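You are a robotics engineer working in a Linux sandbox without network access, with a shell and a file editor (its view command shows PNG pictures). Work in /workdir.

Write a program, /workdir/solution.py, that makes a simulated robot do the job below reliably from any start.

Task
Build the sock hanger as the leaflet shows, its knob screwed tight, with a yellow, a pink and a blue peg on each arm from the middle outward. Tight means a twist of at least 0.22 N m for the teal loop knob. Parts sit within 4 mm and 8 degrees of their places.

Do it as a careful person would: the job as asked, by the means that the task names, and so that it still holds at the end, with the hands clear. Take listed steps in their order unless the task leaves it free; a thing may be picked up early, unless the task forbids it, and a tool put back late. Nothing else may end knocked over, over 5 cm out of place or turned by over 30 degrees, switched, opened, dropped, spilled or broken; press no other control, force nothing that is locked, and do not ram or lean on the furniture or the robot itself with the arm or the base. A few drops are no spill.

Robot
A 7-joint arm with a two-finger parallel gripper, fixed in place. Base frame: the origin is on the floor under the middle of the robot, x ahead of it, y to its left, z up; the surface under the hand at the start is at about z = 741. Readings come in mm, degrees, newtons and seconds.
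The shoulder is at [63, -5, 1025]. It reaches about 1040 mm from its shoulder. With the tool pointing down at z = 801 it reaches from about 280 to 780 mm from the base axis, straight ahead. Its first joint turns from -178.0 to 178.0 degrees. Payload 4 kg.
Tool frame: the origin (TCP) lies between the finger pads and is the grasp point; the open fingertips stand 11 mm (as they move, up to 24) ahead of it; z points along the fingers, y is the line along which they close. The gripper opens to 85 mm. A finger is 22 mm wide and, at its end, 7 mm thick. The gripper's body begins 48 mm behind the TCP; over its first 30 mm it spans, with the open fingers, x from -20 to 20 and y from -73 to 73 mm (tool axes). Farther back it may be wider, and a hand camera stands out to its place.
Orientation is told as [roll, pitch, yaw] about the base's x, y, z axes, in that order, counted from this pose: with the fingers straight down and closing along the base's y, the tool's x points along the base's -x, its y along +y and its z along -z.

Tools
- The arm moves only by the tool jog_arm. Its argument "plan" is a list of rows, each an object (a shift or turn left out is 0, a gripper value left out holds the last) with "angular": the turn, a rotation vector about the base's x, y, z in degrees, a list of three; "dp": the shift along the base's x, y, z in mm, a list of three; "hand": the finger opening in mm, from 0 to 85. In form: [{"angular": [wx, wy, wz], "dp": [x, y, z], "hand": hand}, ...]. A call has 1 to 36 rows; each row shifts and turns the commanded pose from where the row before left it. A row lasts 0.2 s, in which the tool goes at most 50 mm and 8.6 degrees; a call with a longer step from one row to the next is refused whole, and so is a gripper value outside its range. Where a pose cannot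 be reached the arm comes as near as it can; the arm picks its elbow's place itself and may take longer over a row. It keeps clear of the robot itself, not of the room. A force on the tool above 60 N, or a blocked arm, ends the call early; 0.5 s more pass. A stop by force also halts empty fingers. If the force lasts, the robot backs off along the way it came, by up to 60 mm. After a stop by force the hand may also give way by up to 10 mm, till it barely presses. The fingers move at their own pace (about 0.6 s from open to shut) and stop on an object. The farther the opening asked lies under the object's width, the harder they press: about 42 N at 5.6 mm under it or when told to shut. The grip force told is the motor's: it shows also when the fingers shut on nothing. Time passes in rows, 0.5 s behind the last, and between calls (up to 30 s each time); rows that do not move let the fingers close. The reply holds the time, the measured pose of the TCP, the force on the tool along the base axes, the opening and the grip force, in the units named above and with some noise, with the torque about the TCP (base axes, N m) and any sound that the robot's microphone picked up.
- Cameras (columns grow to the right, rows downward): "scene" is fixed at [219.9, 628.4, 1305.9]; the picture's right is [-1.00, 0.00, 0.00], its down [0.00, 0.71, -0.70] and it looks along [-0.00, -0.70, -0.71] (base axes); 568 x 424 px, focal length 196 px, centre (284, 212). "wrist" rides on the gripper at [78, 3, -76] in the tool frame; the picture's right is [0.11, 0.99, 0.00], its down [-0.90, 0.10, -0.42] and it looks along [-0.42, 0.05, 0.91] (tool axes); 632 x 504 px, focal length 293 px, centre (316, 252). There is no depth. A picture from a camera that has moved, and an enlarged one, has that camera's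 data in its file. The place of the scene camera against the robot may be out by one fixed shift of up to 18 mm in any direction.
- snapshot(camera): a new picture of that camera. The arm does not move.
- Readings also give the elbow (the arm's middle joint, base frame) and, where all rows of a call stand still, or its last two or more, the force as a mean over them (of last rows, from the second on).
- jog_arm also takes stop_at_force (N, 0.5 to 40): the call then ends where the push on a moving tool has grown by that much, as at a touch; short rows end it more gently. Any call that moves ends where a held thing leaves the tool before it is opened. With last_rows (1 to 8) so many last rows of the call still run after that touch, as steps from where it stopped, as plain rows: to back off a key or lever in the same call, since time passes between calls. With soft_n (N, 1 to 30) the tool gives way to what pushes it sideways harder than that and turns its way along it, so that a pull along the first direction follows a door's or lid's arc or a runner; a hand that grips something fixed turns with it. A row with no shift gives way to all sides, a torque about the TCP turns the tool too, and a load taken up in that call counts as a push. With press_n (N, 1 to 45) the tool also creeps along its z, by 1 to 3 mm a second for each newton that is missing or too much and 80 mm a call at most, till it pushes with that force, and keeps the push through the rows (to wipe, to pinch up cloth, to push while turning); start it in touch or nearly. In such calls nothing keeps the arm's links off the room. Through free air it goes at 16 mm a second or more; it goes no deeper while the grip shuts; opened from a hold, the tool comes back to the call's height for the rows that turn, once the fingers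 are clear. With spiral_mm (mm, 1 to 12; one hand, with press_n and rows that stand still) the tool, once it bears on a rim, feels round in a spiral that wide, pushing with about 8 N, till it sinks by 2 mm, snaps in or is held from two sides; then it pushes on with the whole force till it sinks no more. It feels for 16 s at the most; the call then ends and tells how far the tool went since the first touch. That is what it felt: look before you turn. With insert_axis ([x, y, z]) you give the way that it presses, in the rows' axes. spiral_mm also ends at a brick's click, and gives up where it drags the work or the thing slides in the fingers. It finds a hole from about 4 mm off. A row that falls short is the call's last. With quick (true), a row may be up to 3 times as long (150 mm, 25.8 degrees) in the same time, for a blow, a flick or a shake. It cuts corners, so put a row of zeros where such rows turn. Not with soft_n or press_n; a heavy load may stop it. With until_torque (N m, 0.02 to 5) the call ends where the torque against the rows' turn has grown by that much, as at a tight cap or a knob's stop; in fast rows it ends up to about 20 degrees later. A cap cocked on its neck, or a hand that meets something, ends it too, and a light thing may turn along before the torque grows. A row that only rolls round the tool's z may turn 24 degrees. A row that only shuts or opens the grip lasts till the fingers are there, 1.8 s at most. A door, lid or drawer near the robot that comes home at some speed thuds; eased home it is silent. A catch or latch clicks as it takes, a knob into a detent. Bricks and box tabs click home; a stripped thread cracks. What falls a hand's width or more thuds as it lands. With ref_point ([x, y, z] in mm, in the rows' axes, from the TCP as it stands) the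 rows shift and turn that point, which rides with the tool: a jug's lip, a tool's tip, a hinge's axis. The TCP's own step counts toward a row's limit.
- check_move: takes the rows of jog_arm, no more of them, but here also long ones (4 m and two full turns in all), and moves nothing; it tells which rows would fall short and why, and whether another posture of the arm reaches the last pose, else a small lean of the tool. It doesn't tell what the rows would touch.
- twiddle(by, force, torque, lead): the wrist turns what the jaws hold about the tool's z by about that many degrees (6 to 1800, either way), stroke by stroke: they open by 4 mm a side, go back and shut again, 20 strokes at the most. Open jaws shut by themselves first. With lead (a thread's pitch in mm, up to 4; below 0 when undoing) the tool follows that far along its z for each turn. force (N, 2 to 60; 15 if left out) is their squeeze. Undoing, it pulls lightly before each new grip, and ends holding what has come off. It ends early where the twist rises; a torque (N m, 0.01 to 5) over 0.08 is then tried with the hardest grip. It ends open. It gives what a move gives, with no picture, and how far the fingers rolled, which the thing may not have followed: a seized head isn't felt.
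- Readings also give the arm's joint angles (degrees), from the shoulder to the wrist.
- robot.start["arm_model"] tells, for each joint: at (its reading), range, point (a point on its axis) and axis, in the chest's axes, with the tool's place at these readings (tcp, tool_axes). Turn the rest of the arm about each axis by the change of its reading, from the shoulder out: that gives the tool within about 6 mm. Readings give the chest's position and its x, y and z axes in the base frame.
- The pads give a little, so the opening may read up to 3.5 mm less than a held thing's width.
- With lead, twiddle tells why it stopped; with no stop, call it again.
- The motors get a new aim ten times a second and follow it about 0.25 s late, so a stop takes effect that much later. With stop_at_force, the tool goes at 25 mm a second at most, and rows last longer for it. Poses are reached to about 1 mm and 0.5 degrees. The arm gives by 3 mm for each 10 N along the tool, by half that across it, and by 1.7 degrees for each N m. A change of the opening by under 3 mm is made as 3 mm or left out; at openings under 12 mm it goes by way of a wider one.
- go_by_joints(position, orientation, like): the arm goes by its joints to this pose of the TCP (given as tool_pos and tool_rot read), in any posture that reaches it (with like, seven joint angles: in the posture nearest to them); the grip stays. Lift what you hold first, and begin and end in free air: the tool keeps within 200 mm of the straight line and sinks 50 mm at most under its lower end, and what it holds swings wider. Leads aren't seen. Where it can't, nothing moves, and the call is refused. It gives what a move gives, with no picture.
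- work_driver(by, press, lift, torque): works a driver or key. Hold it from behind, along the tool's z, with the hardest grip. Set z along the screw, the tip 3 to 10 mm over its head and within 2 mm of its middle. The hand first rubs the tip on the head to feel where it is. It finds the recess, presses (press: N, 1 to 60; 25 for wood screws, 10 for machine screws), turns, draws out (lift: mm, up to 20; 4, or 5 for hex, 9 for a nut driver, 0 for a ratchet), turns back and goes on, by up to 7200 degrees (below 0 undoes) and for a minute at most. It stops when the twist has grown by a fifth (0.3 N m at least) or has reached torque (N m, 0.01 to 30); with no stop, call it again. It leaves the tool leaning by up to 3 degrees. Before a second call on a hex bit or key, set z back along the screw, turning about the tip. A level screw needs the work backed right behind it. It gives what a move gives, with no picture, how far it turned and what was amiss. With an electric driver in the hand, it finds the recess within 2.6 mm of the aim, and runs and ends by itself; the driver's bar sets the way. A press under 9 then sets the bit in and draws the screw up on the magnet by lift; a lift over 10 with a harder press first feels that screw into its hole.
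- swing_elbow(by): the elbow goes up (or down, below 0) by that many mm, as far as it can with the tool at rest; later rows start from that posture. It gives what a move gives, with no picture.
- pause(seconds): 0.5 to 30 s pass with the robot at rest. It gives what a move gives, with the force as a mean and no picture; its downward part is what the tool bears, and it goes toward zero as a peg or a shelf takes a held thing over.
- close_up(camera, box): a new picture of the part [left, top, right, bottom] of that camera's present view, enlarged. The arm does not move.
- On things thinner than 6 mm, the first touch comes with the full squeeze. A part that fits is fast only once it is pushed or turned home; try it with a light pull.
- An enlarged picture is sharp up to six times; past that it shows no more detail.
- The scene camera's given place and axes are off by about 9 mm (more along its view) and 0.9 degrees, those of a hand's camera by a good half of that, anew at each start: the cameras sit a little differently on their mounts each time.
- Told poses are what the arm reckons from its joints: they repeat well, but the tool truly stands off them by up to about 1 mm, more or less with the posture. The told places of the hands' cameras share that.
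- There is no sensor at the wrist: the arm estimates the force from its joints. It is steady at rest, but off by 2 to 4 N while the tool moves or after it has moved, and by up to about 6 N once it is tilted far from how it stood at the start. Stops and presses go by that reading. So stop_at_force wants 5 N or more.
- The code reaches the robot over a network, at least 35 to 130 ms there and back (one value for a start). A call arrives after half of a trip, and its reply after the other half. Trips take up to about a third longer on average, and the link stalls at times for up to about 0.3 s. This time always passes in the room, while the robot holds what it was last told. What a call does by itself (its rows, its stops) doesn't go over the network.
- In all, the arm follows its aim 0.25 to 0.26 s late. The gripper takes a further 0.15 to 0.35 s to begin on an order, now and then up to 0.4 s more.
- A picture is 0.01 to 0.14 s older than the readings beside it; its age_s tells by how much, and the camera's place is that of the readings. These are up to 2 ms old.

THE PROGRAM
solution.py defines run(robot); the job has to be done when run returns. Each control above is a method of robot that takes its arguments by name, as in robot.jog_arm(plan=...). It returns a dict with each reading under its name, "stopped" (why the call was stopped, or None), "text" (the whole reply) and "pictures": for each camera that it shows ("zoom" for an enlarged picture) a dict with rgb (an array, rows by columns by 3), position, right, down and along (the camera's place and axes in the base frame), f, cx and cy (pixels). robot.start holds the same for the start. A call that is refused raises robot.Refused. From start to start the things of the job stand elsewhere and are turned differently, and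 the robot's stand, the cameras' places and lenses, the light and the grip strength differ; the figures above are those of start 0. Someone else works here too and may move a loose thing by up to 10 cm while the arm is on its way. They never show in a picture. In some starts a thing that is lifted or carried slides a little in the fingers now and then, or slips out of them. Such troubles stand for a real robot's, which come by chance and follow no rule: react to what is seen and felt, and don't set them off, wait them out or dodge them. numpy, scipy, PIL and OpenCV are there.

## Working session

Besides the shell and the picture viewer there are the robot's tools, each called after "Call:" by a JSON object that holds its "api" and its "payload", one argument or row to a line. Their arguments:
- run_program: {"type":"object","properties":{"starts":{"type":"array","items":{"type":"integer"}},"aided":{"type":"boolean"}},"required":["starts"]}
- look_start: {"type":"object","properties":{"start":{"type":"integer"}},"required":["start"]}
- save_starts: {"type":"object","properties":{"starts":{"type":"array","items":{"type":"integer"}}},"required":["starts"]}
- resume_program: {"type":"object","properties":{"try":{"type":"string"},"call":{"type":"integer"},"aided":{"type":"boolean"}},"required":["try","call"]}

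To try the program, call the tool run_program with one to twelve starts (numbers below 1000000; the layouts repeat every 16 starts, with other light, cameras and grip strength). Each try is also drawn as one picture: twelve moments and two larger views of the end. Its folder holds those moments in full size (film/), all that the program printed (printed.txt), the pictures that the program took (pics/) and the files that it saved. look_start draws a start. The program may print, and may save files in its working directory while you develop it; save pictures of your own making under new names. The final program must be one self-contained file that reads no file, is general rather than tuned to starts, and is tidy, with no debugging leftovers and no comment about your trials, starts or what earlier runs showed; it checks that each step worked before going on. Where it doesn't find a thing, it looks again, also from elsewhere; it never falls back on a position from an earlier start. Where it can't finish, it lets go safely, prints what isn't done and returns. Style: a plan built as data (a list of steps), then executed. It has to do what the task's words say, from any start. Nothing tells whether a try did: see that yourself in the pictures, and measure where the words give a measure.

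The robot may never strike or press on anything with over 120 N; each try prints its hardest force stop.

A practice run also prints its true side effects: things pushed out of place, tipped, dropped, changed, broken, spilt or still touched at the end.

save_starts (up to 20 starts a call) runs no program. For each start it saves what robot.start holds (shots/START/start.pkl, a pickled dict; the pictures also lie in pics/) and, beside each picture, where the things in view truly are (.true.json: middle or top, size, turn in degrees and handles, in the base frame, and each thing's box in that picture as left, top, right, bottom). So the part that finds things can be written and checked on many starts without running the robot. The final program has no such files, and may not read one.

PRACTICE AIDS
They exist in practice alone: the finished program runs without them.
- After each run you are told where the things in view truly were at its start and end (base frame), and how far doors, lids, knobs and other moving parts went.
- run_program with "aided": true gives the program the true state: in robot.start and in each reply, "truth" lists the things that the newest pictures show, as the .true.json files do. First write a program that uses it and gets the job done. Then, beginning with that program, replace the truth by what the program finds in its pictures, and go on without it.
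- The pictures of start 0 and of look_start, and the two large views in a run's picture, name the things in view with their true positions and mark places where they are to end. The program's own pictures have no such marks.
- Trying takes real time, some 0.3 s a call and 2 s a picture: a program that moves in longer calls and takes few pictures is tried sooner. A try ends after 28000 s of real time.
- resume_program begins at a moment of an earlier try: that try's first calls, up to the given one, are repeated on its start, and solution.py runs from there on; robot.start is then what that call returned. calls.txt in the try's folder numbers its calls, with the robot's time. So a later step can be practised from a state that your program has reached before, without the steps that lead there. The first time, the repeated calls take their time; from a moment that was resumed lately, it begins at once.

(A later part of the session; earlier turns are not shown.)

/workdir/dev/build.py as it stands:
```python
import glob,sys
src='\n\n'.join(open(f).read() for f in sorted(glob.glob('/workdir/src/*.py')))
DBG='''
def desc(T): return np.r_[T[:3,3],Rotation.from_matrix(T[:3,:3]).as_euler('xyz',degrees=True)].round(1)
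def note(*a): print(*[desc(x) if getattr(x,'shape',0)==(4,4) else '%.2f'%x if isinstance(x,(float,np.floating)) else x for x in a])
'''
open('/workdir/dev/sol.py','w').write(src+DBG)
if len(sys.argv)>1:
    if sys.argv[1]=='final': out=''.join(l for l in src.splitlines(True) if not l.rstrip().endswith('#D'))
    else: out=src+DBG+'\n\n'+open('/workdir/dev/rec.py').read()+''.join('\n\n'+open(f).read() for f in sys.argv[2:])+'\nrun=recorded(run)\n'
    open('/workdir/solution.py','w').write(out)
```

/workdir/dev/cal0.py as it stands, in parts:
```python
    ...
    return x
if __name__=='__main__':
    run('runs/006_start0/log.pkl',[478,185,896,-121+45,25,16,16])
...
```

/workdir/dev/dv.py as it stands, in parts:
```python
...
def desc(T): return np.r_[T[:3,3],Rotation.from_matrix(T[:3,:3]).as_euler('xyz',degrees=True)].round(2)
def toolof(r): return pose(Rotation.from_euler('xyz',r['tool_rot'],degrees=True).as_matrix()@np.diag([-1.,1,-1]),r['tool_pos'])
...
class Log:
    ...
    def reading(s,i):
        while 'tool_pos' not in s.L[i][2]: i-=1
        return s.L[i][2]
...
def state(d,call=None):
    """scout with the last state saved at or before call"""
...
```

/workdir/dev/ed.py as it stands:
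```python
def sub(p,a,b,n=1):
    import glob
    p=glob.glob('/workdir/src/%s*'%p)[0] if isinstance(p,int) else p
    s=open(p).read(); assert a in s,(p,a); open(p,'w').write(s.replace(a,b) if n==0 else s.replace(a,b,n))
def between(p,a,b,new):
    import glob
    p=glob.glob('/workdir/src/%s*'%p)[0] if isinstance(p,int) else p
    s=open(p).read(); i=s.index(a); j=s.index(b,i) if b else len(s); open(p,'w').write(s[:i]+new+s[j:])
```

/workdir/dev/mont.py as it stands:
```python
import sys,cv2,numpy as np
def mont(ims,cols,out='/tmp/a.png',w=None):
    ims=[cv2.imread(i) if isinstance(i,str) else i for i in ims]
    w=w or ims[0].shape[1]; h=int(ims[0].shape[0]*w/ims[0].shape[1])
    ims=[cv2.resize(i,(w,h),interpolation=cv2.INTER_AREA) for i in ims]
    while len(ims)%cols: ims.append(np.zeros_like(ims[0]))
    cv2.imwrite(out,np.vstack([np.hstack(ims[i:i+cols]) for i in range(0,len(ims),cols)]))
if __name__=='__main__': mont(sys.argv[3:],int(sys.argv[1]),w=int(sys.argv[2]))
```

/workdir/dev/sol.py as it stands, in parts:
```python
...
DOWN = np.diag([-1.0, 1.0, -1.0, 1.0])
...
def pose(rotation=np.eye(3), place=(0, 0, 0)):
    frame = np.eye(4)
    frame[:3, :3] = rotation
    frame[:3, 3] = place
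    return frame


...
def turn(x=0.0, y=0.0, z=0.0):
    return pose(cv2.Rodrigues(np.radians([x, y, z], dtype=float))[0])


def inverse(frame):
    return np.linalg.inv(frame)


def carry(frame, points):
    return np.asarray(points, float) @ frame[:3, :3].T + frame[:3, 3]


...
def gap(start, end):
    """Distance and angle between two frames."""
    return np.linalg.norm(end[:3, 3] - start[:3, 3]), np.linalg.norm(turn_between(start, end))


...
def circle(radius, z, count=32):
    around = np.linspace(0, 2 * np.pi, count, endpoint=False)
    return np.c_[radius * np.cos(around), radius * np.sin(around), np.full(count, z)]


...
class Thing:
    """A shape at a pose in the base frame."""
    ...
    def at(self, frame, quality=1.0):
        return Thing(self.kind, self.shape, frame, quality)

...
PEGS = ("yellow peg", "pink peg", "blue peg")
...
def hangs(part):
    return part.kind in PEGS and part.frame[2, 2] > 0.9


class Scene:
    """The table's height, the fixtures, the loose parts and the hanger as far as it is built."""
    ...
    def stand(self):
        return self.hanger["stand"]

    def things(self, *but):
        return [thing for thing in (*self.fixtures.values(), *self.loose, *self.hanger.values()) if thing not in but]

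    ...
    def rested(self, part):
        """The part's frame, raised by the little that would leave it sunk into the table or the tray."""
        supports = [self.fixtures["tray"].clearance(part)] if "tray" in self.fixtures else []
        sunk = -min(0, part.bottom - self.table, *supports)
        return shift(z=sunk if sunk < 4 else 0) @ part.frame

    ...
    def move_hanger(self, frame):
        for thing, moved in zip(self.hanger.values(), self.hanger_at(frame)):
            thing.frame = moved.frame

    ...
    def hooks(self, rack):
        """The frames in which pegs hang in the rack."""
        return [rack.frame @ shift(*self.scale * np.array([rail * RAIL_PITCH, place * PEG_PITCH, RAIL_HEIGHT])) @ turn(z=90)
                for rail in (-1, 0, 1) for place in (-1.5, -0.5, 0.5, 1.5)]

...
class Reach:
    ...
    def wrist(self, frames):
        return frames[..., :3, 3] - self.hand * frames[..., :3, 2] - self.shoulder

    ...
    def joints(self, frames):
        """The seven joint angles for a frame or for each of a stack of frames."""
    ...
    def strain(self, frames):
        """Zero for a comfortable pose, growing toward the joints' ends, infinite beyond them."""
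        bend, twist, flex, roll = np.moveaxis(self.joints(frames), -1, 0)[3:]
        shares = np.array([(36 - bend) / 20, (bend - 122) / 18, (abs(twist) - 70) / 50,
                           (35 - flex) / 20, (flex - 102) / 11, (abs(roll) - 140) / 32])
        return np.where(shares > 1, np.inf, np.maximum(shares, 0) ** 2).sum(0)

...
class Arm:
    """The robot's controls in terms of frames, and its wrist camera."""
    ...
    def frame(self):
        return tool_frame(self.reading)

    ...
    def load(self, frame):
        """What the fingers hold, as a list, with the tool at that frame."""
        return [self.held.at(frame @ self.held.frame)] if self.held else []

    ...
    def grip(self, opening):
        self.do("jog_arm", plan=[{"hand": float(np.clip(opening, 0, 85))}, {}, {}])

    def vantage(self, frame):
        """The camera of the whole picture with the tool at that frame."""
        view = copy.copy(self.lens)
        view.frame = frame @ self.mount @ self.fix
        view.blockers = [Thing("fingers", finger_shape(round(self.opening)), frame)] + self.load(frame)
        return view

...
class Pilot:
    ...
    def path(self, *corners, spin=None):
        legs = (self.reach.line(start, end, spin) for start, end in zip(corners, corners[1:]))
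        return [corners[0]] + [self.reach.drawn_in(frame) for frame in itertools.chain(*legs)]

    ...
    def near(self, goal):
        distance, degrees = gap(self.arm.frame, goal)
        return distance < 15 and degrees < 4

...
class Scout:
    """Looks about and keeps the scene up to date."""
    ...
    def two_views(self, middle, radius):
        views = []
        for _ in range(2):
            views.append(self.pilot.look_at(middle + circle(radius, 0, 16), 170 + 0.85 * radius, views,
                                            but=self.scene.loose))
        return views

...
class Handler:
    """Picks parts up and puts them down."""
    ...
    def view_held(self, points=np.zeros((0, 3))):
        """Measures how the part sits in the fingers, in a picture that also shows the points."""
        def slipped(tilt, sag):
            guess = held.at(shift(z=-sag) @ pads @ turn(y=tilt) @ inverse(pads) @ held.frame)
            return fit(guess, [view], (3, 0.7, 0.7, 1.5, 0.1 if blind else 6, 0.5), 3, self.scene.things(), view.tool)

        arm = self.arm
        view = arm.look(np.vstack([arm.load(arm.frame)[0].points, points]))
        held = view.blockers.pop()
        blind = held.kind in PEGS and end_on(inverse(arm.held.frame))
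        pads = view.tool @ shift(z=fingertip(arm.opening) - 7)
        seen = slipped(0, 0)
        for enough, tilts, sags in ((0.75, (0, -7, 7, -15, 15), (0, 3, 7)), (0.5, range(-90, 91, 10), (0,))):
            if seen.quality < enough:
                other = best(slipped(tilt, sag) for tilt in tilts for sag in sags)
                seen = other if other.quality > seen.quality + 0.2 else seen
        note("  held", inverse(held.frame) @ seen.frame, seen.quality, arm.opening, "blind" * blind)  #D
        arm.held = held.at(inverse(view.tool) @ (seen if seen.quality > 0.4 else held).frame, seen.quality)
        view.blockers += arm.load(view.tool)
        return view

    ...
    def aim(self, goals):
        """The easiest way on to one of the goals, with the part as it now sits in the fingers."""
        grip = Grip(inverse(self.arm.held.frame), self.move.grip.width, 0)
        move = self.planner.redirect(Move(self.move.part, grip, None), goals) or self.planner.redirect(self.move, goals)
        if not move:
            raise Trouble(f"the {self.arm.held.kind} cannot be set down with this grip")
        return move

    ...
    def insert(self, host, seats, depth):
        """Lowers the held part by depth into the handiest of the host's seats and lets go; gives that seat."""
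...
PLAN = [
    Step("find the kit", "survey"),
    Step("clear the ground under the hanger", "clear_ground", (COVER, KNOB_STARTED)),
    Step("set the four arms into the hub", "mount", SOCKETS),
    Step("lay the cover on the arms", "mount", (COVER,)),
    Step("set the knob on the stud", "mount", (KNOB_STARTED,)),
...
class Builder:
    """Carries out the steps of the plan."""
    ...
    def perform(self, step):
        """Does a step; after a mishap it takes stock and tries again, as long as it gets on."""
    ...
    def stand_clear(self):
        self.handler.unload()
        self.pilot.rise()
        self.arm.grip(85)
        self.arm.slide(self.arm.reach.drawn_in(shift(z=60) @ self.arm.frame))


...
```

```bash
cd /workdir && cat > dev/t35.py <<'E'
# view_held on all logged 'held' pictures of pegs
from dv import *
import re,time
def fr(s):
    p=np.array(s.split(),float); return pose(Rotation.from_euler('xyz',p[3:],degrees=True).as_matrix(),p[:3])
for st in sys.argv[1:]:
    d='/workdir/runs/019_start%s'%st; txt=open(d+'/out.txt').read()
    for m in re.finditer(r'\[(\d+)\] take ([a-z ]+) \[([^\]]*)\] grip \[([^\]]*)\] (\S+).*?\[(\d+)\]   held \[([^\]]*)\] (\S+)',txt,re.S):
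        c,i=int(m[1]),int(m[6])
        if i-c>25: continue
        S=state(d,c); sc=S.scene; arm=S.arm; arm.reading=S.L.reading(i); kind=m[2]
        sc.loose.remove(min(sc.loose,key=lambda t:np.linalg.norm(t.frame[:3,3]-fr(m[3])[:3,3])))
        arm.held=Thing(kind,sc.kinds[kind].shape,inverse(fr(m[4])))
        def look(*a):
            v=S.v(i); v.blockers+=arm.load(v.tool); return v
        arm.look=look; out=[]; sol.note=lambda *a:out.append(a); H=Handler(S); H.view_held()
        print(st,i,kind,'old',m[7],m[8],'new',desc(out[0][1]).round(1),'%.2f'%out[0][2],out[0][4])
E
python3 dev/t35.py 13 15
```

```text
13 62 arm old  0.4 -0.1 -0.1  0.4 -0.3 -0.1 0.98 new [ 0.5 -0.1 -1.1  0.4 -0.  -0.1] 0.98 
13 90 arm old -0.6  0.1  0.2 -0.5  0.1  0.2 0.99 new [-0.3  0.2  0.4 -0.6  0.3  0. ] 0.99 
13 118 arm old  0.1 -1.4 -0.4  0.3 -0.   0.3 1.00 new [ 0.4 -1.5 -0.8  0.5  0.6  0.4] 1.00 
13 150 arm old -1.2 -0.4 -0.3  0.   2.3  0.  0.93 new [-2.3 -0.1  0.1 -0.1  2.4  0. ] 0.93 
13 176 cover old  0.7  0.3  0.1 -0.9 -0.2 -0.4 0.91 new [ 0.1 -0.2  0.2 -1.  -0.  -0.3] 0.89 
13 204 knob old  0.1  0.2 -0.1 -0.   0.7 -0.1 0.89 new [ 0.6  0.6  0.6 -0.1  0.4 -0.2] 0.88 Traceback (most recent call last):
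  File "/workdir/dev/t35.py", line 16, in <module>
    arm.look=look; out=[]; sol.note=lambda *a:out.append(a); H=Handler(S); H.view_held()
                                                                           ~~~~~~~~~~~^^
  File "/workdir/dev/sol.py", line 1736, in view_held
    note("  held", inverse(held.frame) @ seen.frame, seen.quality, arm.opening, "blind" * blind)  #D
                                                                                ~~~~~~~~^~~~~~~
TypeError: can't multiply sequence by non-int of type 'numpy.bool'
```

```bash
cd /workdir && sed -i 's/"blind" \* blind/"blind" * bool(blind)/' src/70_handler.py && python3 dev/t35.py 13 15 3 9
```

```text
13 62 arm old  0.4 -0.1 -0.1  0.4 -0.3 -0.1 0.98 new [ 0.5 -0.1 -1.1  0.4 -0.  -0.1] 0.98 
13 90 arm old -0.6  0.1  0.2 -0.5  0.1  0.2 0.99 new [-0.3  0.2  0.4 -0.6  0.3  0. ] 0.99 
13 118 arm old  0.1 -1.4 -0.4  0.3 -0.   0.3 1.00 new [ 0.4 -1.5 -0.8  0.5  0.6  0.4] 1.00 
13 150 arm old -1.2 -0.4 -0.3  0.   2.3  0.  0.93 new [-2.3 -0.1  0.1 -0.1  2.4  0. ] 0.93 
13 176 cover old  0.7  0.3  0.1 -0.9 -0.2 -0.4 0.91 new [ 0.1 -0.2  0.2 -1.  -0.  -0.3] 0.89 
13 204 knob old  0.1  0.2 -0.1 -0.   0.7 -0.1 0.89 new [ 0.6  0.6  0.6 -0.1  0.4 -0.2] 0.88 
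13 278 yellow peg old  0.2  0.8  0.1 -0.5  0.4  0.1 0.92 new [-0.   0.8 -0.  -0.   0.1  0. ] 0.93 
13 309 yellow peg old -0.3 -0.9  0.3 -0.2 -0.4 -0.1 0.87 new [-0.4 -0.4  0.1 -0.4 -0.  -0. ] 0.88 
13 340 yellow peg old  0.2 -0.5  0.   0.   0.6  0.1 0.79 new [-0.1 -0.2  0.2  0.5 -0.3  0. ] 0.77 
13 375 yellow peg old -0.1  2.4 -3.4  9.5 -0.1  0.1 0.91 new [-0.1  0.1 -0.2  0.  -0.1  0. ] 0.73 blind
15 108 arm old -0.1  0.3 -0.2 -0.  -0.  -0.  0.99 new [-0.   0.3 -0.8 -0.1 -0.3 -0.4] 0.99 
15 135 arm old -0.1 -0.1 -0.4  0.1 -0.1 -0.  1.00 new [ 0.5 -0.1 -0.6  0.  -0.1  0.1] 1.00 
15 162 arm old -0.4 -1.7 -0.3 -0.4  0.   0.3 0.99 new [ 0.2 -1.5 -0.8 -0.4  0.1  0.2] 0.99 
15 188 arm old  0.2 -3.1 -0.1  0.4  0.2  0.1 0.96 new [ 1.3 -3.1 -0.7 -0.  -0.2  0.2] 0.97 
15 217 cover old  0.4  0.2 -0.5 -0.9  0.  -0.4 0.89 new [ 1.2  0.4 -0.6 -0.9  0.  -0.4] 0.86 
15 247 knob old 0.  0.1 0.8 2.7 0.7 0.3 0.72 new [-0.4 -0.   0.6  2.8  1.   0.2] 0.76 
15 371 yellow peg old -0.2 -0.1 -0.5  0.1 -0.   0.1 0.92 new [-0.1 -0.  -0.6  0.3  0.  -0. ] 0.92 
15 404 yellow peg old -0.1  0.  -0.3 -0.1 -0.3 -0.1 0.89 new [ 0.2 -0.3 -0.5 -0.3 -0.6 -0.2] 0.86 
15 439 yellow peg old -0.4  0.5  0.3 -0.7  0.7  0.2 0.88 new [-0.   0.8  0.2 -0.7  0.9  0.2] 0.88 
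15 472 yellow peg old -0.8 -0.5  0.3  0.1 -0.1  0.1 0.66 new [-0.  -0.1  0.1  0.4  0.   0. ] 0.70 blind
15 508 pink peg old -0.1 -0.2 -0.4  1.7 -0.1  0.  0.76 new [-0.1  0.2 -0.3  1.  -0.2  0. ] 0.77 
15 550 pink peg old -0.   0.4 -0.2  0.1 -0.3 -0.3 0.77 new [ 0.4  0.8 -0.4  0.1 -0.4 -0.2] 0.76 
15 583 pink peg old -0.2  0.5 -0.2 -0.3 -0.1 -0.1 0.82 new [-0.2 -0.4 -0.2 -0.3 -0.1  0. ] 0.84 
15 616 pink peg old -0.7 -0.4  0.3  0.2 -0.1  0.1 0.69 new [-0.8 -0.  -0.3  0.  -0.1  0.1] 0.60 blind
15 651 blue peg old -0.1  0.2 -0.1  0.1 -0.2  0.2 0.97 new [-0.  -0.  -0.3  0.1 -0.4  0.2] 0.97 
15 682 blue peg old -0.1  0.3  0.1  0.   0.2 -0.  0.88 new [ 0.3  0.2 -0.1 -0.2  0.2 -0. ] 0.89 
15 715 blue peg old -0.2  0.4 -0.3 -0.2  0.5  0.1 0.86 new [ 0.1  0.2 -0.1 -0.   0.2  0.2] 0.86 
15 749 blue peg old   2.2  -0.1  -1.6  -0.3 -11.5   0.4 1.00 new [ 1.7  0.1 -0.6  0.2 -7.  -0.2] 1.00 blind
3 64 arm old -0.8  0.4 -1.4  0.3  1.5  0.1 0.98 new [-0.7 -0.1 -1.3  0.1  1.2 -0. ] 0.98 
3 91 arm old -0.3 -0.1 -7.1  0.1 -3.3  0.1 0.98 new [-0.2  0.3 -7.  -0.  -3.1 -0. ] 0.98 
3 118 arm old -0.7 -0.   0.8 -0.   0.5 -0.3 0.94 new [ 0.   0.2  0.1  0.   0.3 -0.2] 0.94 
3 146 arm old -0.1  0.1  0.2  0.2 -0.  -0.  1.00 new [-0.2 -0.3  0.1  0.2 -0.1  0.3] 1.00 
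3 172 cover old -0.7 -0.8 -0.8 -1.9  3.2 -0.3 0.89 new [-0.6 -0.2 -0.8 -1.5  2.8 -0.1] 0.88 
3 201 knob old  0.8  0.1 -0.1  0.5 -1.4  0.4 0.75 new [ 0.6 -0.4 -0.3  0.1 -0.7  0. ] 0.69 
3 270 knob old -1.3 -0.4 -0.7 -0.4  0.4 -0.  0.63 new [-0.4  0.2 -0.   0.3  2.6 -0. ] 0.54 
3 331 yellow peg old -0.3  0.7  0.  -0.4  0.3 -0.1 0.94 new [ 0.1  0.4  0.  -0.3  0.6 -0. ] 0.93 
3 365 yellow peg old -0.4 -0.4  0.1 -0.2 -0.2 -0.1 0.91 new [ 0.3 -0.2  0.4 -0.1 -0.1 -0. ] 0.86 
3 397 yellow peg old -0.3  0.5 -0.1 -0.4  0.7 -0.  0.87 new [-0.   0.6 -0.3 -0.   0.5  0. ] 0.88 
3 428 yellow peg old -0.1 -0.3  0.   0.6 -0.4  0.4 0.70 new [-0.4 -0.7  0.   0.6 -1.   0.3] 0.68 
3 460 pink peg old -0.4 -1.7 -0.1 -0.4  0.   0.  0.84 new [ 0.4 -1.9 -0.1 -0.2  0.   0. ] 0.84 
3 490 pink peg old -0.1  0.5  0.1 -0.4  0.4  0.  0.86 new [-0.   0.3 -0.4 -0.6  0.4  0. ] 0.86 
3 522 pink peg old -0.1  0.8 -0.1 -0.6 -0.  -0.  0.81 new [ 0.   1.4  0.1 -0.6 -0.4  0. ] 0.80 
3 553 pink peg old -0.3  0.1  0.5 -0.1 -0.6 -0.2 0.95 new [-0.2  0.1  0.2  0.1 -0.4 -0.1] 0.93 
3 588 blue peg old -0.3 -0.6  0.5  0.1  0.5  0.  0.95 new [ 0.1 -0.7  0.3  0.2  0.5 -0. ] 0.96 
3 621 blue peg old -0.3 -0.3  0.4 -0.1  0.6  0.  0.92 new [ 0.1 -0.5  0.4 -0.3  0.5  0. ] 0.94 
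3 654 blue peg old -0.3 -0.4  0.5  0.2  0.2 -0.1 0.95 new [-0.1 -0.5  0.3 -0.1 -0.2 -0.1] 0.95 
3 685 blue peg old  0.2 -0.3 -0.   0.7  0.1  0.2 0.67 new [ 0.  -0.6 -0.   0.2  0.   0.2] 0.65 
9 75 arm old  0.  -0.3  0.2  0.2 -0.1  0.4 0.99 new [-0.7 -0.6 -0.   0.2  0.1  0.3] 0.99 
9 103 arm old -0.  -0.1  0.6 -0.5  0.   0.1 0.99 new [-0.4 -0.1 -0.1 -0.2  0.4 -0.1] 0.99 
9 133 arm old  0.6 -0.1  0.1 -0.  -0.   0.3 0.98 new [ 0.9 -0.   0.3  0.2 -0.1  0. ] 0.98 
9 167 arm old  2.8  0.1 -9.2  0.9 -2.3 -0.7 0.97 new [ 3.  -0.7 -7.1  0.3 -1.6 -0.6] 0.87 
9 197 cover old -0.4 -0.  -0.7  0.6  1.2  0.3 0.91 new [-0.3 -0.2 -1.3  0.1  0.9  0.1] 0.89 
9 224 knob old -0.2  2.5 -2.4  0.4 -0.8 -0.2 0.91 new [-0.7  2.  -3.4  0.1 -0.2 -0.2] 0.84 
9 293 yellow peg old -0.2 -0.4  0.4 -0.4  0.2 -0.  0.98 new [-0.2 -0.   0.2 -0.2  0.3  0. ] 0.98 
9 327 yellow peg old -0.1 -0.8 -0.1  0.4  0.1  0.  0.92 new [-0.4 -0.5  0.  -0.1  0.1  0. ] 0.92 
9 360 yellow peg old  0.  -0.2  0.4 -0.   0.1 -0.  0.85 new [ 0.1  0.3  0.2  0.3  0.2 -0. ] 0.82 
9 393 yellow peg old -0.1 -0.1  0.6  0.   0.2 -0.  0.88 new [ 0.4  0.9  0.5  0.2 -0.3  0. ] 0.88 
9 424 pink peg old -0.  -0.2  0.5  0.4 -0.1 -0.1 0.74 new [-0.2  0.2  0.2  0.5  0.  -0. ] 0.73 
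9 459 pink peg old -0.1 -0.8  0.3 -0.   0.3 -0.  0.98 new [-0.6 -0.3  0.3 -0.5  0.6  0. ] 0.95 
9 492 pink peg old -0.3 -0.4  0.6 -0.  -0.3  0.1 0.73 new [-0.1  0.6  0.6 -0.4 -0.5  0.1] 0.73 
9 524 pink peg old -0.1 -0.5  0.4  0.   0.5 -0.1 0.94 new [ 0.5  0.4  0.3 -0.4  0.6 -0.1] 0.85 
9 557 blue peg old -0.2  0.4  0.5 -0.4  0.9 -0.4 0.97 new [-0.2 -0.2  0.9 -0.6  0.7 -0.3] 0.96 
9 591 blue peg old -0.1 -0.8  0.1  0.9 -0.  -0.  0.86 new [-0.5  0.3  0.   0.4 -0.2 -0. ] 0.84 
9 623 blue peg old  0.  -0.4  0.4  0.   0.2  0.  0.78 new [-0.2 -0.2 -0.2  0.   0.2 -0. ] 0.80 
9 654 blue peg old -0.3 -0.3  0.5 -0.1 -0.   0.  0.85 new [-0.  -0.   0.5  0.1 -0.4 -0. ] 0.86 
```

```bash
cd /workdir && python3 - <<'E'
import sys; sys.path.insert(0,'dev')
from ed import *
sub(70,"((0.75, (0, -7, 7, -15, 15), (0, 3, 7)), (0.5, range(-90, 91, 10), (0,))):","((0.75, (0,) if blind else (0, -7, 7, -15, 15), (0, 3, 7)), (0.45, range(-90, 91, 10), (0,))):")
E
sed -i 's/        if i-c>25: continue/        if i-c>25 or (os.environ.get("C") and str(i) not in os.environ["C"].split()): continue/' dev/t35.py; echo "        if os.environ.get('C'): v=S.v(i); cv2.imwrite('/tmp/m.png',zoomed(v,arm.load(v.tool),reach=1))" >> dev/t35.py; C=749 python3 dev/t35.py 15
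```

```text
15 749 blue peg old   2.2  -0.1  -1.6  -0.3 -11.5   0.4 1.00 new [-0.1  0.2  0.5 -0.7  0.1  0.3] 0.73 blind
```

View /tmp/m.png

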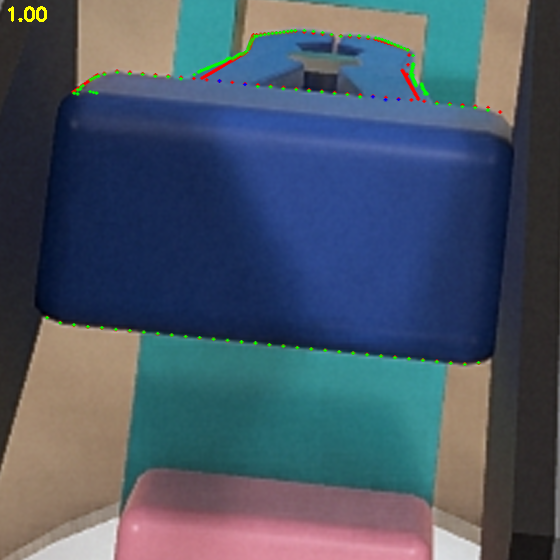

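```bash
cd /workdir && ls runs; cat dev/t30.py; python3 - <<'E'
import pickle
L=pickle.load(open('/workdir/runs/019_start3/log.pkl','rb'))
print(L[5][0],L[5][2].keys()); print([ (k,v) for k,v in L[4][2].items() if k not in('truth','text')])
E
```

```text
002_start1
003_start9
005_start6
006_start0
007_start0
008_start0
008_start1
008_start2
008_start3
008_start4
008_start5
008_start6
008_start7
009_start11
009_start12
009_start14
009_start9
010_start0
010_start12
010_start5
011_start0
011_start9
012_start9
013_start0
013_start4
013_start9
014_start0
015_start0
016_start0
016_start1
016_start4
016_start6
017_start0
018_start0
019_start10
019_start11
019_start12
019_start13
019_start14
019_start15
019_start2
019_start3
019_start5
019_start7
019_start8
019_start9
from dv import *
import glob
for s in range(16):
    ds=glob.glob('/workdir/runs/019_start%d'%s) or glob.glob('/workdir/runs/016_start%d'%s)
    d=ds[0]
    ns=sorted(int(os.path.basename(f)[5:-4]) for f in glob.glob(d+'/state[0-9]*.pkl'))
    S=state(d,ns[0]); sc=S.scene; R=S.arm.reach
    print('== start',s,'scale',round(sc.scale,3),'stand',sc.stand.frame[:3,3].round(),'r',np.hypot(*(sc.stand.middle-R.shoulder)[:2]).round(),'tray',desc(sc.fixtures['tray'].frame)[[0,1,5]],'rack',desc(sc.fixtures['rack'].frame)[[0,1,5]],'leaf',desc(sc.fixtures['leaflet'].frame)[[0,1,5]])
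    for t in sc.loose:
        if t.kind in('knob',):
            o=R.outward(t.middle); ax=t.frame[:3,2]
            print('   ',t.kind,t.middle.round(),'r',np.hypot(*(t.middle-R.shoulder)[:2]).round(),'h',(t.middle[2]-sc.table).round(),'axis elev',(90-angle(ax,UP)).round(),'axis vs outward',wrap(bearing(ax)-bearing(o)).round(),'loop normal z',t.frame[2,1].round(2))
jog_arm dict_keys(['stopped', 'text', 'time', 'tool_pos', 'tool_rot', 'ft_force', 'mean force', 'wrist_torque', 'opening', 'grasp_force', 'joint angles', 'elbow', "joints allow a turn about the tool's z of", 'chest position', 'chest axes', 'truth', 'pictures'])
[('stopped', None), ('1.00 times; it has an f, cx and cy of its own', ''), ('pictures', {'zoom': {'position': array([ 158.8,  504.2, 1209.1]), 'right': array([0.2705, 0.9552, 0.1201]), 'down': array([ 0.8575, -0.2958,  0.421 ]), 'along': array([ 0.4377, -0.0109, -0.8991]), 'f': 267.2, 'cx': 316.0, 'cy': 252.0, 'age_s': 0.043}})]
```

```bash
cd /workdir && cat > dev/dry.py <<'E'
# dry run of the control flow and the planner; vision says what is believed
from dv import *
import time,types
class Fake:
    class Refused(Exception): pass
    def __init__(s,b,r): s.b=b; s.T=toolof(r); s.r=dict(r); s.open=85.; s.calls=0; s.worst=0; s.short=0
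    def read(s,stopped=None):
        s.calls+=1; r=dict(s.r); r.update({'tool_pos':s.T[:3,3].copy(),'tool_rot':Rotation.from_matrix((s.T@DOWN)[:3,:3]).as_euler('xyz',degrees=True),'opening':s.open,'ft_force':[0,0,0],'mean force':[0,0,0],'wrist_torque':[0,0,.6],'stopped':stopped,'joint angles':s.b.arm.reach.joints(s.T)}); return r
    def jog_arm(s,plan,**kw):
        assert 1<=len(plan)<=36
        for row in plan:
            dp,w=np.array(row.get('dp',(0,0,0))),np.array(row.get('angular',(0,0,0))); assert np.linalg.norm(dp)<=50 and np.linalg.norm(w)<=8.6
            s.T=pose(turn(*w)[:3,:3]@s.T[:3,:3],s.T[:3,3]+dp); R=s.b.arm.reach
            if np.linalg.norm(R.wrist(s.T))>R.upper+R.fore: s.short+=1
            if 'hand' in row:
                m=s.b.handler.move; s.open=row['hand']
                if row['hand']==0 and (m and gap(m.part.frame@m.grip.frame,s.T)[0]<3): s.open=m.grip.width
        return s.read()
    def go_by_joints(s,position,orientation,like): s.T=toolof({'tool_pos':position,'tool_rot':orientation}); return s.read()
    def twiddle(s,**kw): return s.read('twist')
def patch():
    same=lambda s,t,*a,**k:t.at(t.frame,.95)
    sol.Scene.refit=sol.Scene.locate=same; sol.Scene.righted=lambda s,p,*a:p; sol.fit=lambda t,*a,**k:t.at(t.frame,.95)
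    sol.Scout.restock=lambda s,near:s.two_views(np.r_[near[:2],s.scene.table+20],170)
    def look(arm,*a):
        v=arm.vantage(arm.frame); v.tool=arm.frame; return v
    sol.Arm.look=look; sol.save_state=lambda *a:0; sol.REC=types.SimpleNamespace(log=[(0,0,{})])
def load(layout,d=None,call=None):
    d=d or (glob.glob('/workdir/runs/019_start%d'%layout) or glob.glob('/workdir/runs/016_start%d'%layout))[0]
    ns=sorted(int(os.path.basename(f)[5:-4]) for f in glob.glob(d+'/state[0-9]*.pkl'))
    scout=state(d,call or ns[0]); b=Builder.__new__(Builder); b.scout=scout; b.arm,b.scene,b.pilot=scout.arm,scout.scene,scout.pilot; b.handler=Handler(scout); b.planner=b.handler.planner; b.clamped=False
    for t in b.scene.things():
        u,_,v=np.linalg.svd(t.frame[:3,:3]); t.frame=pose(u@v,t.frame[:3,3])
    for t in b.scene.loose:
        if not hangs(t): t.frame=b.scene.rested(t)
    b.arm.robot=Fake(b,b.arm.reading); b.arm.reading=b.arm.robot.read(); return b
def play(b,steps=PLAN[1:],tag=''):
    out=[]; t0=time.time()
    def note(*a):
        if a[0]=='take': out.append('%s(%.1f,p%g,s%.1f)'%(a[1][0],a[6],a[7],b.arm.reach.strain(a[2]@a[4])))
        if a[0]=='set down': out.append('DOWN%s'%desc(a[1]).round().astype(int))
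    sol.note=note; sol.print=lambda *a:out.append('!'+a[0])
    try:
        for step in steps: b.perform(step)
        b.stand_clear(); res='ok'
    except Trouble as e: res='FAIL '+str(e)
    print(tag,res,'%.0fs'%(time.time()-t0),'short',b.arm.robot.short,*out,flush=True); return res
if __name__=='__main__':
    patch()
    for l in map(int,sys.argv[1:]): play(load(l),tag=l)
E
(OMP_NUM_THREADS=1 timeout 560 python3 dev/dry.py 0 1 2 3 4 5 6 7 > /tmp/a.txt 2>&1 & sleep 2; OMP_NUM_THREADS=1 timeout 555 python3 dev/dry.py 8 9 10 11 12 13 14 15 > /tmp/b.txt 2>&1; wait); cat /tmp/a.txt /tmp/b.txt
```

```text
0 ok 16s short 0 a(0.1,p10,s0.0) a(0.0,p10,s0.0) a(1.3,p10,s0.0) a(0.1,p10,s0.0) c(0.3,p10,s0.0) k(0.1,p10,s0.0) y(0.0,p10,s0.0) y(0.0,p10,s0.0) y(0.0,p10,s0.0) y(0.0,p10,s0.0) p(0.0,p10,s0.0) p(0.0,p10,s0.0) p(0.0,p10,s0.0) p(0.3,p10,s0.0) b(0.0,p10,s0.0) b(0.0,p10,s0.0) b(0.0,p10,s0.0) b(0.0,p10,s0.0)
1 ok 13s short 0 a(0.0,p10,s0.0) a(0.0,p10,s0.0) a(0.0,p10,s0.0) a(0.3,p10,s0.0) c(0.3,p10,s0.0) k(0.6,p5,s0.0) y(0.0,p10,s0.0) y(0.0,p10,s0.0) y(0.0,p10,s0.0) !Trying again to hang a yellow peg in each inner slot, as a part is missing. p(0.0,p10,s0.0) p(0.0,p10,s0.0) p(0.0,p10,s0.0) !Trying again to hang a pink peg in each middle slot, as a part is missing. b(0.0,p10,s0.0) b(0.0,p10,s0.0) b(0.0,p10,s0.0) b(0.0,p10,s0.0)
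2 ok 12s short 0 a(0.0,p10,s0.0) a(1.3,p2.5,s0.1) a(0.3,p10,s0.1) a(3.7,p10,s0.0) DOWN[501 638 778   0   0  16] a(1.0,p10,s0.2) c(1.0,p10,s0.2) k(0.6,p10,s0.0) y(0.0,p10,s0.0) y(0.0,p10,s0.0) y(0.0,p10,s0.0) y(0.1,p10,s0.0) p(0.0,p10,s0.0) p(0.0,p10,s0.0) p(0.1,p10,s0.0) p(0.1,p10,s0.0) b(0.0,p10,s0.0) b(0.0,p10,s0.0) b(0.3,p10,s0.0) b(0.3,p10,s0.0)
3 ok 10s short 0 a(0.0,p10,s0.0) a(1.8,p10,s0.1) a(0.0,p10,s0.0) a(3.0,p10,s0.0) c(0.3,p10,s0.0) k(1.0,p10,s0.0) y(0.0,p10,s0.0) y(0.0,p10,s0.0) y(0.0,p10,s0.0) y(1.1,p10,s0.0) p(0.0,p10,s0.0) p(0.0,p10,s0.0) p(0.0,p10,s0.0) p(0.1,p10,s0.0) b(0.0,p10,s0.0) b(0.0,p10,s0.0) b(0.0,p10,s0.0) b(1.1,p10,s0.0)
4 ok 29s short 0 k(0.3,p10,s0.0) DOWN[557 188 750   0   0 160] a(0.0,p7,s0.0) a(0.3,p10,s0.0) a(1.4,p2.5,s0.0) a(0.3,p10,s0.1) DOWN[518 508 786   0   0  -5] a(0.0,p10,s0.0) c(0.6,p10,s0.2) k(0.6,p10,s0.2) y(0.0,p10,s0.0) y(0.0,p10,s0.0) y(0.3,p10,s0.0) y(0.1,p10,s0.0) p(0.0,p10,s0.0) p(0.0,p10,s0.0) p(0.3,p10,s0.0) p(0.6,p10,s0.0) b(0.0,p10,s0.0) b(0.0,p10,s0.0) b(0.6,p10,s0.0) b(1.3,p10,s0.0)
/workdir/dev/sol.py:1840: UserWarning: Gimbal lock detected. Setting third angle to zero since it is not possible to uniquely determine all angles.
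  note("set down", move.goal.frame)  #D
5 ok 17s short 0 k(0.1,p10,s0.0) DOWN[495 292 767 -84  90   0] a(0.0,p10,s0.0) a(0.0,p10,s0.0) a(0.0,p10,s0.0) a(1.4,p10,s0.1) c(0.3,p10,s0.0) k(1.0,p10,s0.4) y(0.0,p10,s0.0) y(0.0,p10,s0.0) y(0.0,p10,s0.0) y(0.0,p10,s0.0) p(0.0,p10,s0.0) p(0.0,p10,s0.0) p(0.0,p10,s0.0) p(0.1,p10,s0.0) b(0.0,p10,s0.0) b(0.0,p10,s0.0) b(0.1,p10,s0.0) b(0.1,p10,s0.0)
6 FAIL the part is out of the hand's reach 21s short 0 a(2.0,p10,s0.0) a(0.1,p10,s0.0) a(0.8,p10,s0.0) a(0.0,p10,s0.0) c(0.1,p10,s0.0) k(1.0,p10,s0.0) y(0.0,p10,s0.0) y(0.0,p10,s0.0) y(0.1,p10,s0.5) !Trying again to hang a yellow peg in each inner slot, as a part is missing. p(0.0,p10,s0.0) p(0.0,p10,s0.0) p(0.1,p10,s0.0) !Trying again to hang a pink peg in each middle slot, as the part is out of the hand's reach. !Trying again to hang a pink peg in each middle slot, as the part is out of the hand's reach. !Trying again to hang a pink peg in each middle slot, as the part is out of the hand's reach. !Trying again to hang a pink peg in each middle slot, as the part is out of the hand's reach. !Trying again to hang a pink peg in each middle slot, as the part is out of the hand's reach.
7 ok 16s short 0 a(0.0,p10,s0.0) a(0.1,p10,s0.0) a(0.0,p3.5,s0.0) a(0.3,p10,s0.0) c(0.1,p10,s0.0) k(1.0,p10,s0.1) y(0.0,p10,s0.0) y(0.0,p10,s0.0) y(0.0,p10,s0.0) y(0.0,p10,s0.0) p(0.0,p10,s0.0) p(0.0,p10,s0.0) p(0.0,p10,s0.0) p(0.1,p10,s0.4) b(0.0,p10,s0.0) b(0.0,p10,s0.0) b(0.0,p10,s0.0) b(0.0,p10,s0.0)
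8 ok 15s short 0 a(0.1,p2.5,s0.0) a(0.3,p3.5,s0.0) a(0.0,p10,s0.0) a(2.8,p10,s0.0) DOWN[459 553 787   0   0 -28] a(0.0,p10,s0.0) c(0.6,p10,s0.0) k(0.3,p10,s0.0) y(0.0,p10,s0.0) y(0.0,p10,s0.0) y(0.0,p10,s0.0) y(0.0,p10,s0.0) p(0.0,p10,s0.0) p(0.0,p10,s0.0) p(0.0,p10,s0.0) p(0.0,p10,s0.0) b(0.0,p10,s0.0) b(0.0,p10,s0.0) b(0.1,p10,s0.0) b(0.1,p10,s0.0)
9 ok 17s short 0 a(0.5,p10,s0.0) a(0.1,p3.5,s0.0) a(0.0,p10,s0.0) a(2.6,p10,s0.0) DOWN[478 538 768   0   0 -16] a(0.0,p10,s0.0) c(0.3,p10,s0.0) k(0.1,p10,s0.0) y(0.0,p10,s0.0) y(0.0,p10,s0.0) y(0.0,p10,s0.0) y(0.0,p10,s0.0) p(0.0,p10,s0.0) p(0.0,p10,s0.0) p(0.0,p10,s0.0) p(0.0,p10,s0.0) b(0.3,p10,s0.0) b(0.0,p10,s0.0) b(0.0,p10,s0.0) b(0.0,p10,s0.0)
/workdir/dev/sol.py:1840: UserWarning: Gimbal lock detected. Setting third angle to zero since it is not possible to uniquely determine all angles.
  note("set down", move.goal.frame)  #D
10 ok 17s short 0 k(0.1,p10,s0.0) DOWN[ 502  327  757 -116   90    0] a(0.1,p10,s0.0) a(0.1,p7,s0.0) a(0.0,p10,s0.0) a(2.6,p10,s0.0) DOWN[480 445 776   0   0  16] a(0.1,p10,s0.0) c(0.3,p10,s0.0) k(1.0,p10,s0.0) y(0.0,p10,s0.0) y(0.0,p10,s0.0) y(0.0,p10,s0.0) y(0.1,p10,s0.0) p(0.0,p10,s0.0) p(0.0,p10,s0.0) p(0.1,p10,s0.0) p(0.1,p10,s0.0) b(0.0,p10,s0.0) b(0.0,p10,s0.0) b(0.1,p10,s0.0) b(0.3,p10,s0.0)
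11 ok 16s short 4 a(0.1,p10,s0.0) a(0.1,p10,s0.0) a(0.1,p10,s0.0) a(3.5,p10,s0.0) DOWN[468 584 778   0   0  11] a(0.8,p10,s0.0) c(1.0,p10,s0.1) k(0.3,p10,s0.0) DOWN[660 148 757 -79 -90   0] k(1.4,p10,s0.7) y(0.0,p10,s0.0) y(0.0,p10,s0.0) y(0.0,p10,s0.0) y(0.0,p10,s0.0) p(0.0,p10,s0.0) p(0.0,p10,s0.0) p(0.0,p10,s0.0) p(0.0,p10,s0.0) b(0.0,p10,s0.0) b(0.0,p10,s0.0) b(0.0,p10,s0.0) b(0.1,p10,s0.0)
12 ok 15s short 0 k(0.0,p10,s0.0) DOWN[576 244 762  90  45 -27] a(0.1,p7,s0.0) a(0.0,p10,s0.0) a(0.0,p10,s0.1) a(0.3,p10,s0.0) c(0.3,p10,s0.1) k(1.4,p10,s0.2) y(0.0,p10,s0.0) y(0.0,p10,s0.0) y(0.1,p10,s0.0) y(1.1,p10,s0.0) p(0.0,p10,s0.0) p(0.0,p10,s0.0) p(0.1,p10,s0.1) p(1.3,p10,s0.0) b(0.0,p10,s0.0) b(0.0,p10,s0.0) b(0.1,p10,s0.0) b(1.3,p10,s0.0)
13 ok 13s short 0 a(0.1,p10,s0.0) a(0.1,p10,s0.0) a(0.3,p2.5,s0.0) DOWN[461 544 785   0   0   7] a(0.0,p10,s0.0) a(0.3,p10,s0.2) DOWN[461 544 785   0   0   7] a(0.0,p10,s0.0) c(0.6,p10,s0.0) k(0.6,p10,s0.0) y(0.0,p10,s0.0) y(0.0,p10,s0.0) y(0.1,p10,s0.0) y(0.1,p10,s0.0) p(0.1,p10,s0.0) p(0.0,p10,s0.0) p(0.3,p10,s0.0) p(0.3,p10,s0.6) b(0.0,p10,s0.0) b(0.0,p10,s0.0) b(1.3,p10,s0.0) b(1.3,p10,s0.0)
14 ok 13s short 0 a(1.3,p10,s0.0) a(0.0,p10,s0.0) a(0.3,p10,s0.1) a(3.0,p10,s0.1) DOWN[544 534 776   0   0 156] a(3.1,p10,s0.0) c(0.6,p10,s0.0) k(0.3,p10,s0.0) y(0.0,p10,s0.0) y(0.0,p10,s0.0) y(0.0,p10,s0.0) y(0.0,p10,s0.0) p(0.0,p10,s0.0) p(0.0,p10,s0.0) p(0.0,p10,s0.0) p(0.0,p10,s0.0) b(0.0,p10,s0.0) b(0.0,p10,s0.0) b(0.0,p10,s0.0) b(1.1,p10,s0.0)
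15 ok 11s short 0 a(0.0,p10,s0.0) a(0.1,p10,s0.0) a(1.6,p10,s0.5) a(3.5,p10,s0.0) DOWN[489 651 776   0   0  -3] a(1.1,p10,s0.2) c(0.6,p10,s0.0) k(0.3,p10,s0.0) y(0.0,p10,s0.0) y(0.0,p10,s0.0) y(0.1,p10,s0.0) y(1.1,p10,s0.0) p(0.0,p10,s0.0) p(0.0,p10,s0.0) p(0.1,p10,s0.1) p(1.3,p10,s0.0) b(0.0,p10,s0.0) b(0.0,p10,s0.0) b(0.1,p10,s0.0) b(1.3,p10,s0.0)
```

```bash
cd /workdir && cat > dev/dry2.py <<'E'
from dry import *
import warnings; warnings.simplefilter('ignore')
def top(b,extra=(),out='/tmp/m.png'):
    im=np.full((900,900,3),230,np.uint8); C={'teal':(150,150,0),'white':(90,90,90),'dark':(0,70,140),'yellow':(0,200,230),'pink':(180,100,240),'blue':(220,80,0),'black':(0,0,0)}
    f=lambda p:np.int32(np.c_[800-p[:,1],1000-p[:,0]]*.9)
    for t in b.scene.things()+list(extra):
        for s in t.shape.bulk: cv2.polylines(im,[cv2.convexHull(f(carry(t.frame,s.points)))],True,C[t.shape.colour],1,cv2.LINE_AA)
    cv2.circle(im,tuple(map(int,f(b.arm.reach.shoulder[None])[0])),8,(0,0,0),-1)
    if out: cv2.imwrite(out,im)
    return im
def shuffled(l,seed):
    rng=np.random.default_rng(seed*16+l); b=load(l); sc=b.scene
    sc.loose=[t for t in sc.loose if t.kind not in PEGS]+[Thing(k,sc.kinds[k].shape,h) for k,h in zip(map(str,rng.permutation(4*PEGS)),sc.hooks(sc.fixtures['rack']))]
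    if seed: sc.move_hanger(sc.stand.frame@turn(z=rng.uniform(-45,45)))
    return b,rng
if __name__=='__main__':
    patch()
    for seed in range(int(sys.argv[1]),int(sys.argv[2])):
        for l in map(int,sys.argv[3:]):
            b,rng=shuffled(l,seed)
            if play(b,tag='%d/%d'%(l,seed))!='ok': top(b,out='/tmp/f_%d_%d.png'%(l,seed))
E
(OMP_NUM_THREADS=1 timeout 560 python3 dev/dry2.py 0 6 6 7 > /tmp/a.txt 2>&1 & sleep 2; OMP_NUM_THREADS=1 timeout 555 python3 dev/dry2.py 0 6 9 12 > /tmp/b.txt 2>&1; wait); cat /tmp/a.txt /tmp/b.txt | sed -E 's/ [a-z]\(0\.[0-9],p10,s0\.[0-9]\)//g; s/!Trying again to/!/g' | cut -c1-330; grep -h "stand" runs/019_start*/out.txt | head -3; python3 - <<'E'
import sys; sys.path.insert(0,'/workdir/dev')
from dry import *
for l in range(16):
    b=load(l); sc=b.scene; print(l,desc(sc.stand.frame)[[0,1,5]],desc(sc.fixtures['rack'].frame)[[0,1,5]],desc(inverse(sc.fixtures['rack'].frame)@sc.stand.frame)[[0,1,5]])
E
```

```text
6/0 FAIL the part is out of the hand's reach 20s short 0 a(2.0,p10,s0.0) k(1.0,p10,s0.0) ! hang a blue peg in each outer slot, as the part is out of the hand's reach. ! hang a blue peg in each outer slot, as the part is out of the hand's reach. ! hang a blue peg in each outer slot, as the part is out of the hand's reach. ! hang 
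7/0 ok 15s short 0 a(0.0,p3.5,s0.0) k(1.0,p10,s0.1)
6/1 ok 14s short 0 a(2.0,p10,s0.0) k(1.0,p10,s0.0) b(1.3,p10,s0.0)
7/1 ok 17s short 0 a(0.0,p3.5,s0.0) k(1.0,p10,s0.1)
6/2 FAIL the part is out of the hand's reach 23s short 0 a(2.0,p10,s0.0) k(1.0,p10,s0.0) ! hang a blue peg in each outer slot, as the part is out of the hand's reach. ! hang a blue peg in each outer slot, as the part is out of the hand's reach. ! hang a blue peg in each outer slot, as the part is out of the hand's reach. ! hang 
7/2 ok 16s short 0 a(0.0,p3.5,s0.0) k(1.0,p10,s0.1)
6/3 ok 12s short 0 a(2.1,p10,s0.0) k(1.0,p10,s0.0) p(9.0,p10,s0.5) b(1.0,p10,s0.0)
7/3 ok 16s short 0 a(0.0,p3.5,s0.0) k(1.0,p10,s0.1)
6/4 ok 12s short 0 a(2.0,p10,s0.0) k(1.0,p10,s0.0) y(1.6,p10,s0.0)
7/4 ok 17s short 0 a(0.0,p3.5,s0.0) k(1.0,p10,s0.1) p(1.1,p10,s0.0)
6/5 ok 16s short 0 a(2.1,p10,s0.0) k(1.0,p10,s0.0) b(0.1,p7,s0.3)
7/5 ok 16s short 0 a(0.0,p3.5,s0.0) k(1.0,p10,s0.1)
9/0 ok 17s short 0 a(0.1,p3.5,s0.0) a(2.6,p10,s0.0) DOWN[478 538 768   0   0 -16]
12/0 ok 16s short 0 DOWN[576 244 762  90  45 -27] a(0.1,p7,s0.0) k(1.4,p10,s0.2) y(1.1,p10,s0.0) p(1.3,p10,s0.0) b(1.3,p10,s0.0)
9/1 ok 16s short 0 a(0.1,p3.5,s0.0) a(2.6,p10,s0.0) DOWN[478 538 768   0   0 -16] y(1.6,p10,s0.0)
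12/1 ok 15s short 0 a(0.1,p7,s0.0) DOWN[ 657  330  773   90   45 -147] k(1.0,p10,s0.0) b(1.3,p10,s0.0)
9/2 ok 17s short 0 a(0.1,p3.5,s0.0) a(2.6,p10,s0.0) DOWN[478 538 768   0   0 -16] p(1.3,p10,s0.0)
12/2 ok 15s short 0 DOWN[ 547  123  762   90   45 -177] a(0.0,p7,s0.1) a(3.1,p10,s0.0) y(1.1,p10,s0.0) p(8.3,p10,s0.0) b(8.6,p10,s0.0)
9/3 ok 15s short 0 a(0.1,p3.5,s0.0) a(2.6,p10,s0.0) DOWN[478 538 768   0   0 -16] y(1.3,p10,s0.0)
12/3 ok 12s short 0 a(0.1,p7,s0.0) DOWN[643 371 773  90  45   3] k(1.4,p10,s0.0) p(1.3,p10,s0.0) b(1.3,p10,s0.0)
9/4 ok 17s short 0 a(0.1,p3.5,s0.0) a(2.6,p10,s0.0) DOWN[478 538 768   0   0 -16] a(3.0,p10,s0.0) b(1.3,p10,s0.0)
12/4 ok 16s short 0 DOWN[556 205 762  90  45 153] a(0.1,p7,s0.0) k(1.4,p10,s0.2) y(1.1,p10,s0.0) p(1.3,p10,s0.0) b(1.3,p10,s0.0)
9/5 ok 18s short 0 a(0.1,p3.5,s0.0) a(2.6,p10,s0.0) DOWN[478 538 768   0   0 -16] p(1.6,p10,s0.0)
12/5 ok 17s short 0 DOWN[576 244 762  90  45 -27] a(0.1,p7,s0.0) k(1.4,p10,s0.2) p(1.3,p10,s0.0) b(1.3,p10,s0.0)
[72] Trying again to set the four arms into the hub, as the stand is not in sight.
0 [478.21 186.12  13.82] [492.54 -93.66 -16.93] [-95.23 263.53  30.74]
1 [523.43  88.62  50.65] [ 595.96 -173.78  -11.23] [-122.18  243.05   61.88]
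2 [591.16 280.24  68.92] [ 521.47  -49.24 -177.36] [ -84.75 -325.9  -113.72]
3 [571.68 194.09  24.94] [518.02 -64.93 -12.58] [ -3.96 264.63  37.52]
4 [627.01 325.85  69.6 ] [615.29 -15.12 173.64] [  26.29 -340.08 -104.04]
5 [584.55 209.8   63.75] [ 594.67 -113.66  174.55] [  40.81 -321.3  -110.8 ]
6 [379.05 140.15  32.72] [ 470.51  -65.16 -155.21] [  -3.06 -225.16 -172.07]
7 [439.16 231.25  26.65] [508.37 -62.12   7.28] [-31.29 299.89  19.37]
8 [513.91 283.16  77.81] [477.45 -58.65  -1.94] [ 24.85 342.91  79.75]
9 [545.19 179.44  75.26] [ 642.88  -46.8  -163.77] [  30.63 -244.29 -120.97]
10 [610.9  243.05  77.25] [ 575.2   -73.71 -179.65] [ -37.37 -316.68 -103.1 ]
11 [462.1  345.32   2.45] [534.14  13.21 161.67] [ 172.97 -293.19 -159.22]
12 [697.91 151.25  29.24] [ 602.02 -139.72  172.98] [ -59.46 -300.21 -143.74]
13 [617.72 322.53  80.57] [647.69  66.06   9.42] [ 12.35 257.77  71.15]
14 [488.21 357.68  37.91] [ 529.4     0.67 -172.26] [  -6.77 -359.32 -149.83]
15 [637.31 308.34  38.47] [641.46 -25.14 170.23] [  60.91 -327.72 -131.76]
```

```bash
cd /workdir && tail -5 runs/016_start6/out.txt; ls runs/016_start6 | head -30; python3 -c "
import cv2,numpy as np
a=cv2.imread('/tmp/f_6_0.png');b=cv2.imread('/tmp/f_6_2.png');cv2.imwrite('/tmp/m.png',np.hstack([cv2.resize(i[300:800,400:900],None,fx=1.5,fy=1.5) for i in (a,b)]))"
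```

```text
[342] Trying again to hang a yellow peg in each inner slot, as the arm does not get where it is sent.
[344]   hanger [-0.2  0.2  0.  -0.  -0.   0. ] 0.97
[345] Trying again to hang a yellow peg in each inner slot, as the arm does not get where it is sent.
[347]   hanger [ 0.1  0.1  0.  -0.   0.  -0. ] 0.97
[348] Stopped, as the arm does not get where it is sent. Not done: hang a yellow peg in each inner slot; hang a pink peg in each middle slot; hang a blue peg in each outer slot; check the whole hanger.
calls.txt
film
film.png
log.pkl
out.txt
pics
printed.txt
solution.py
state120.pkl
state146.pkl
state173.pkl
state207.pkl
state233.pkl
state270.pkl
state326.pkl
state61.pkl
state94.pkl
```

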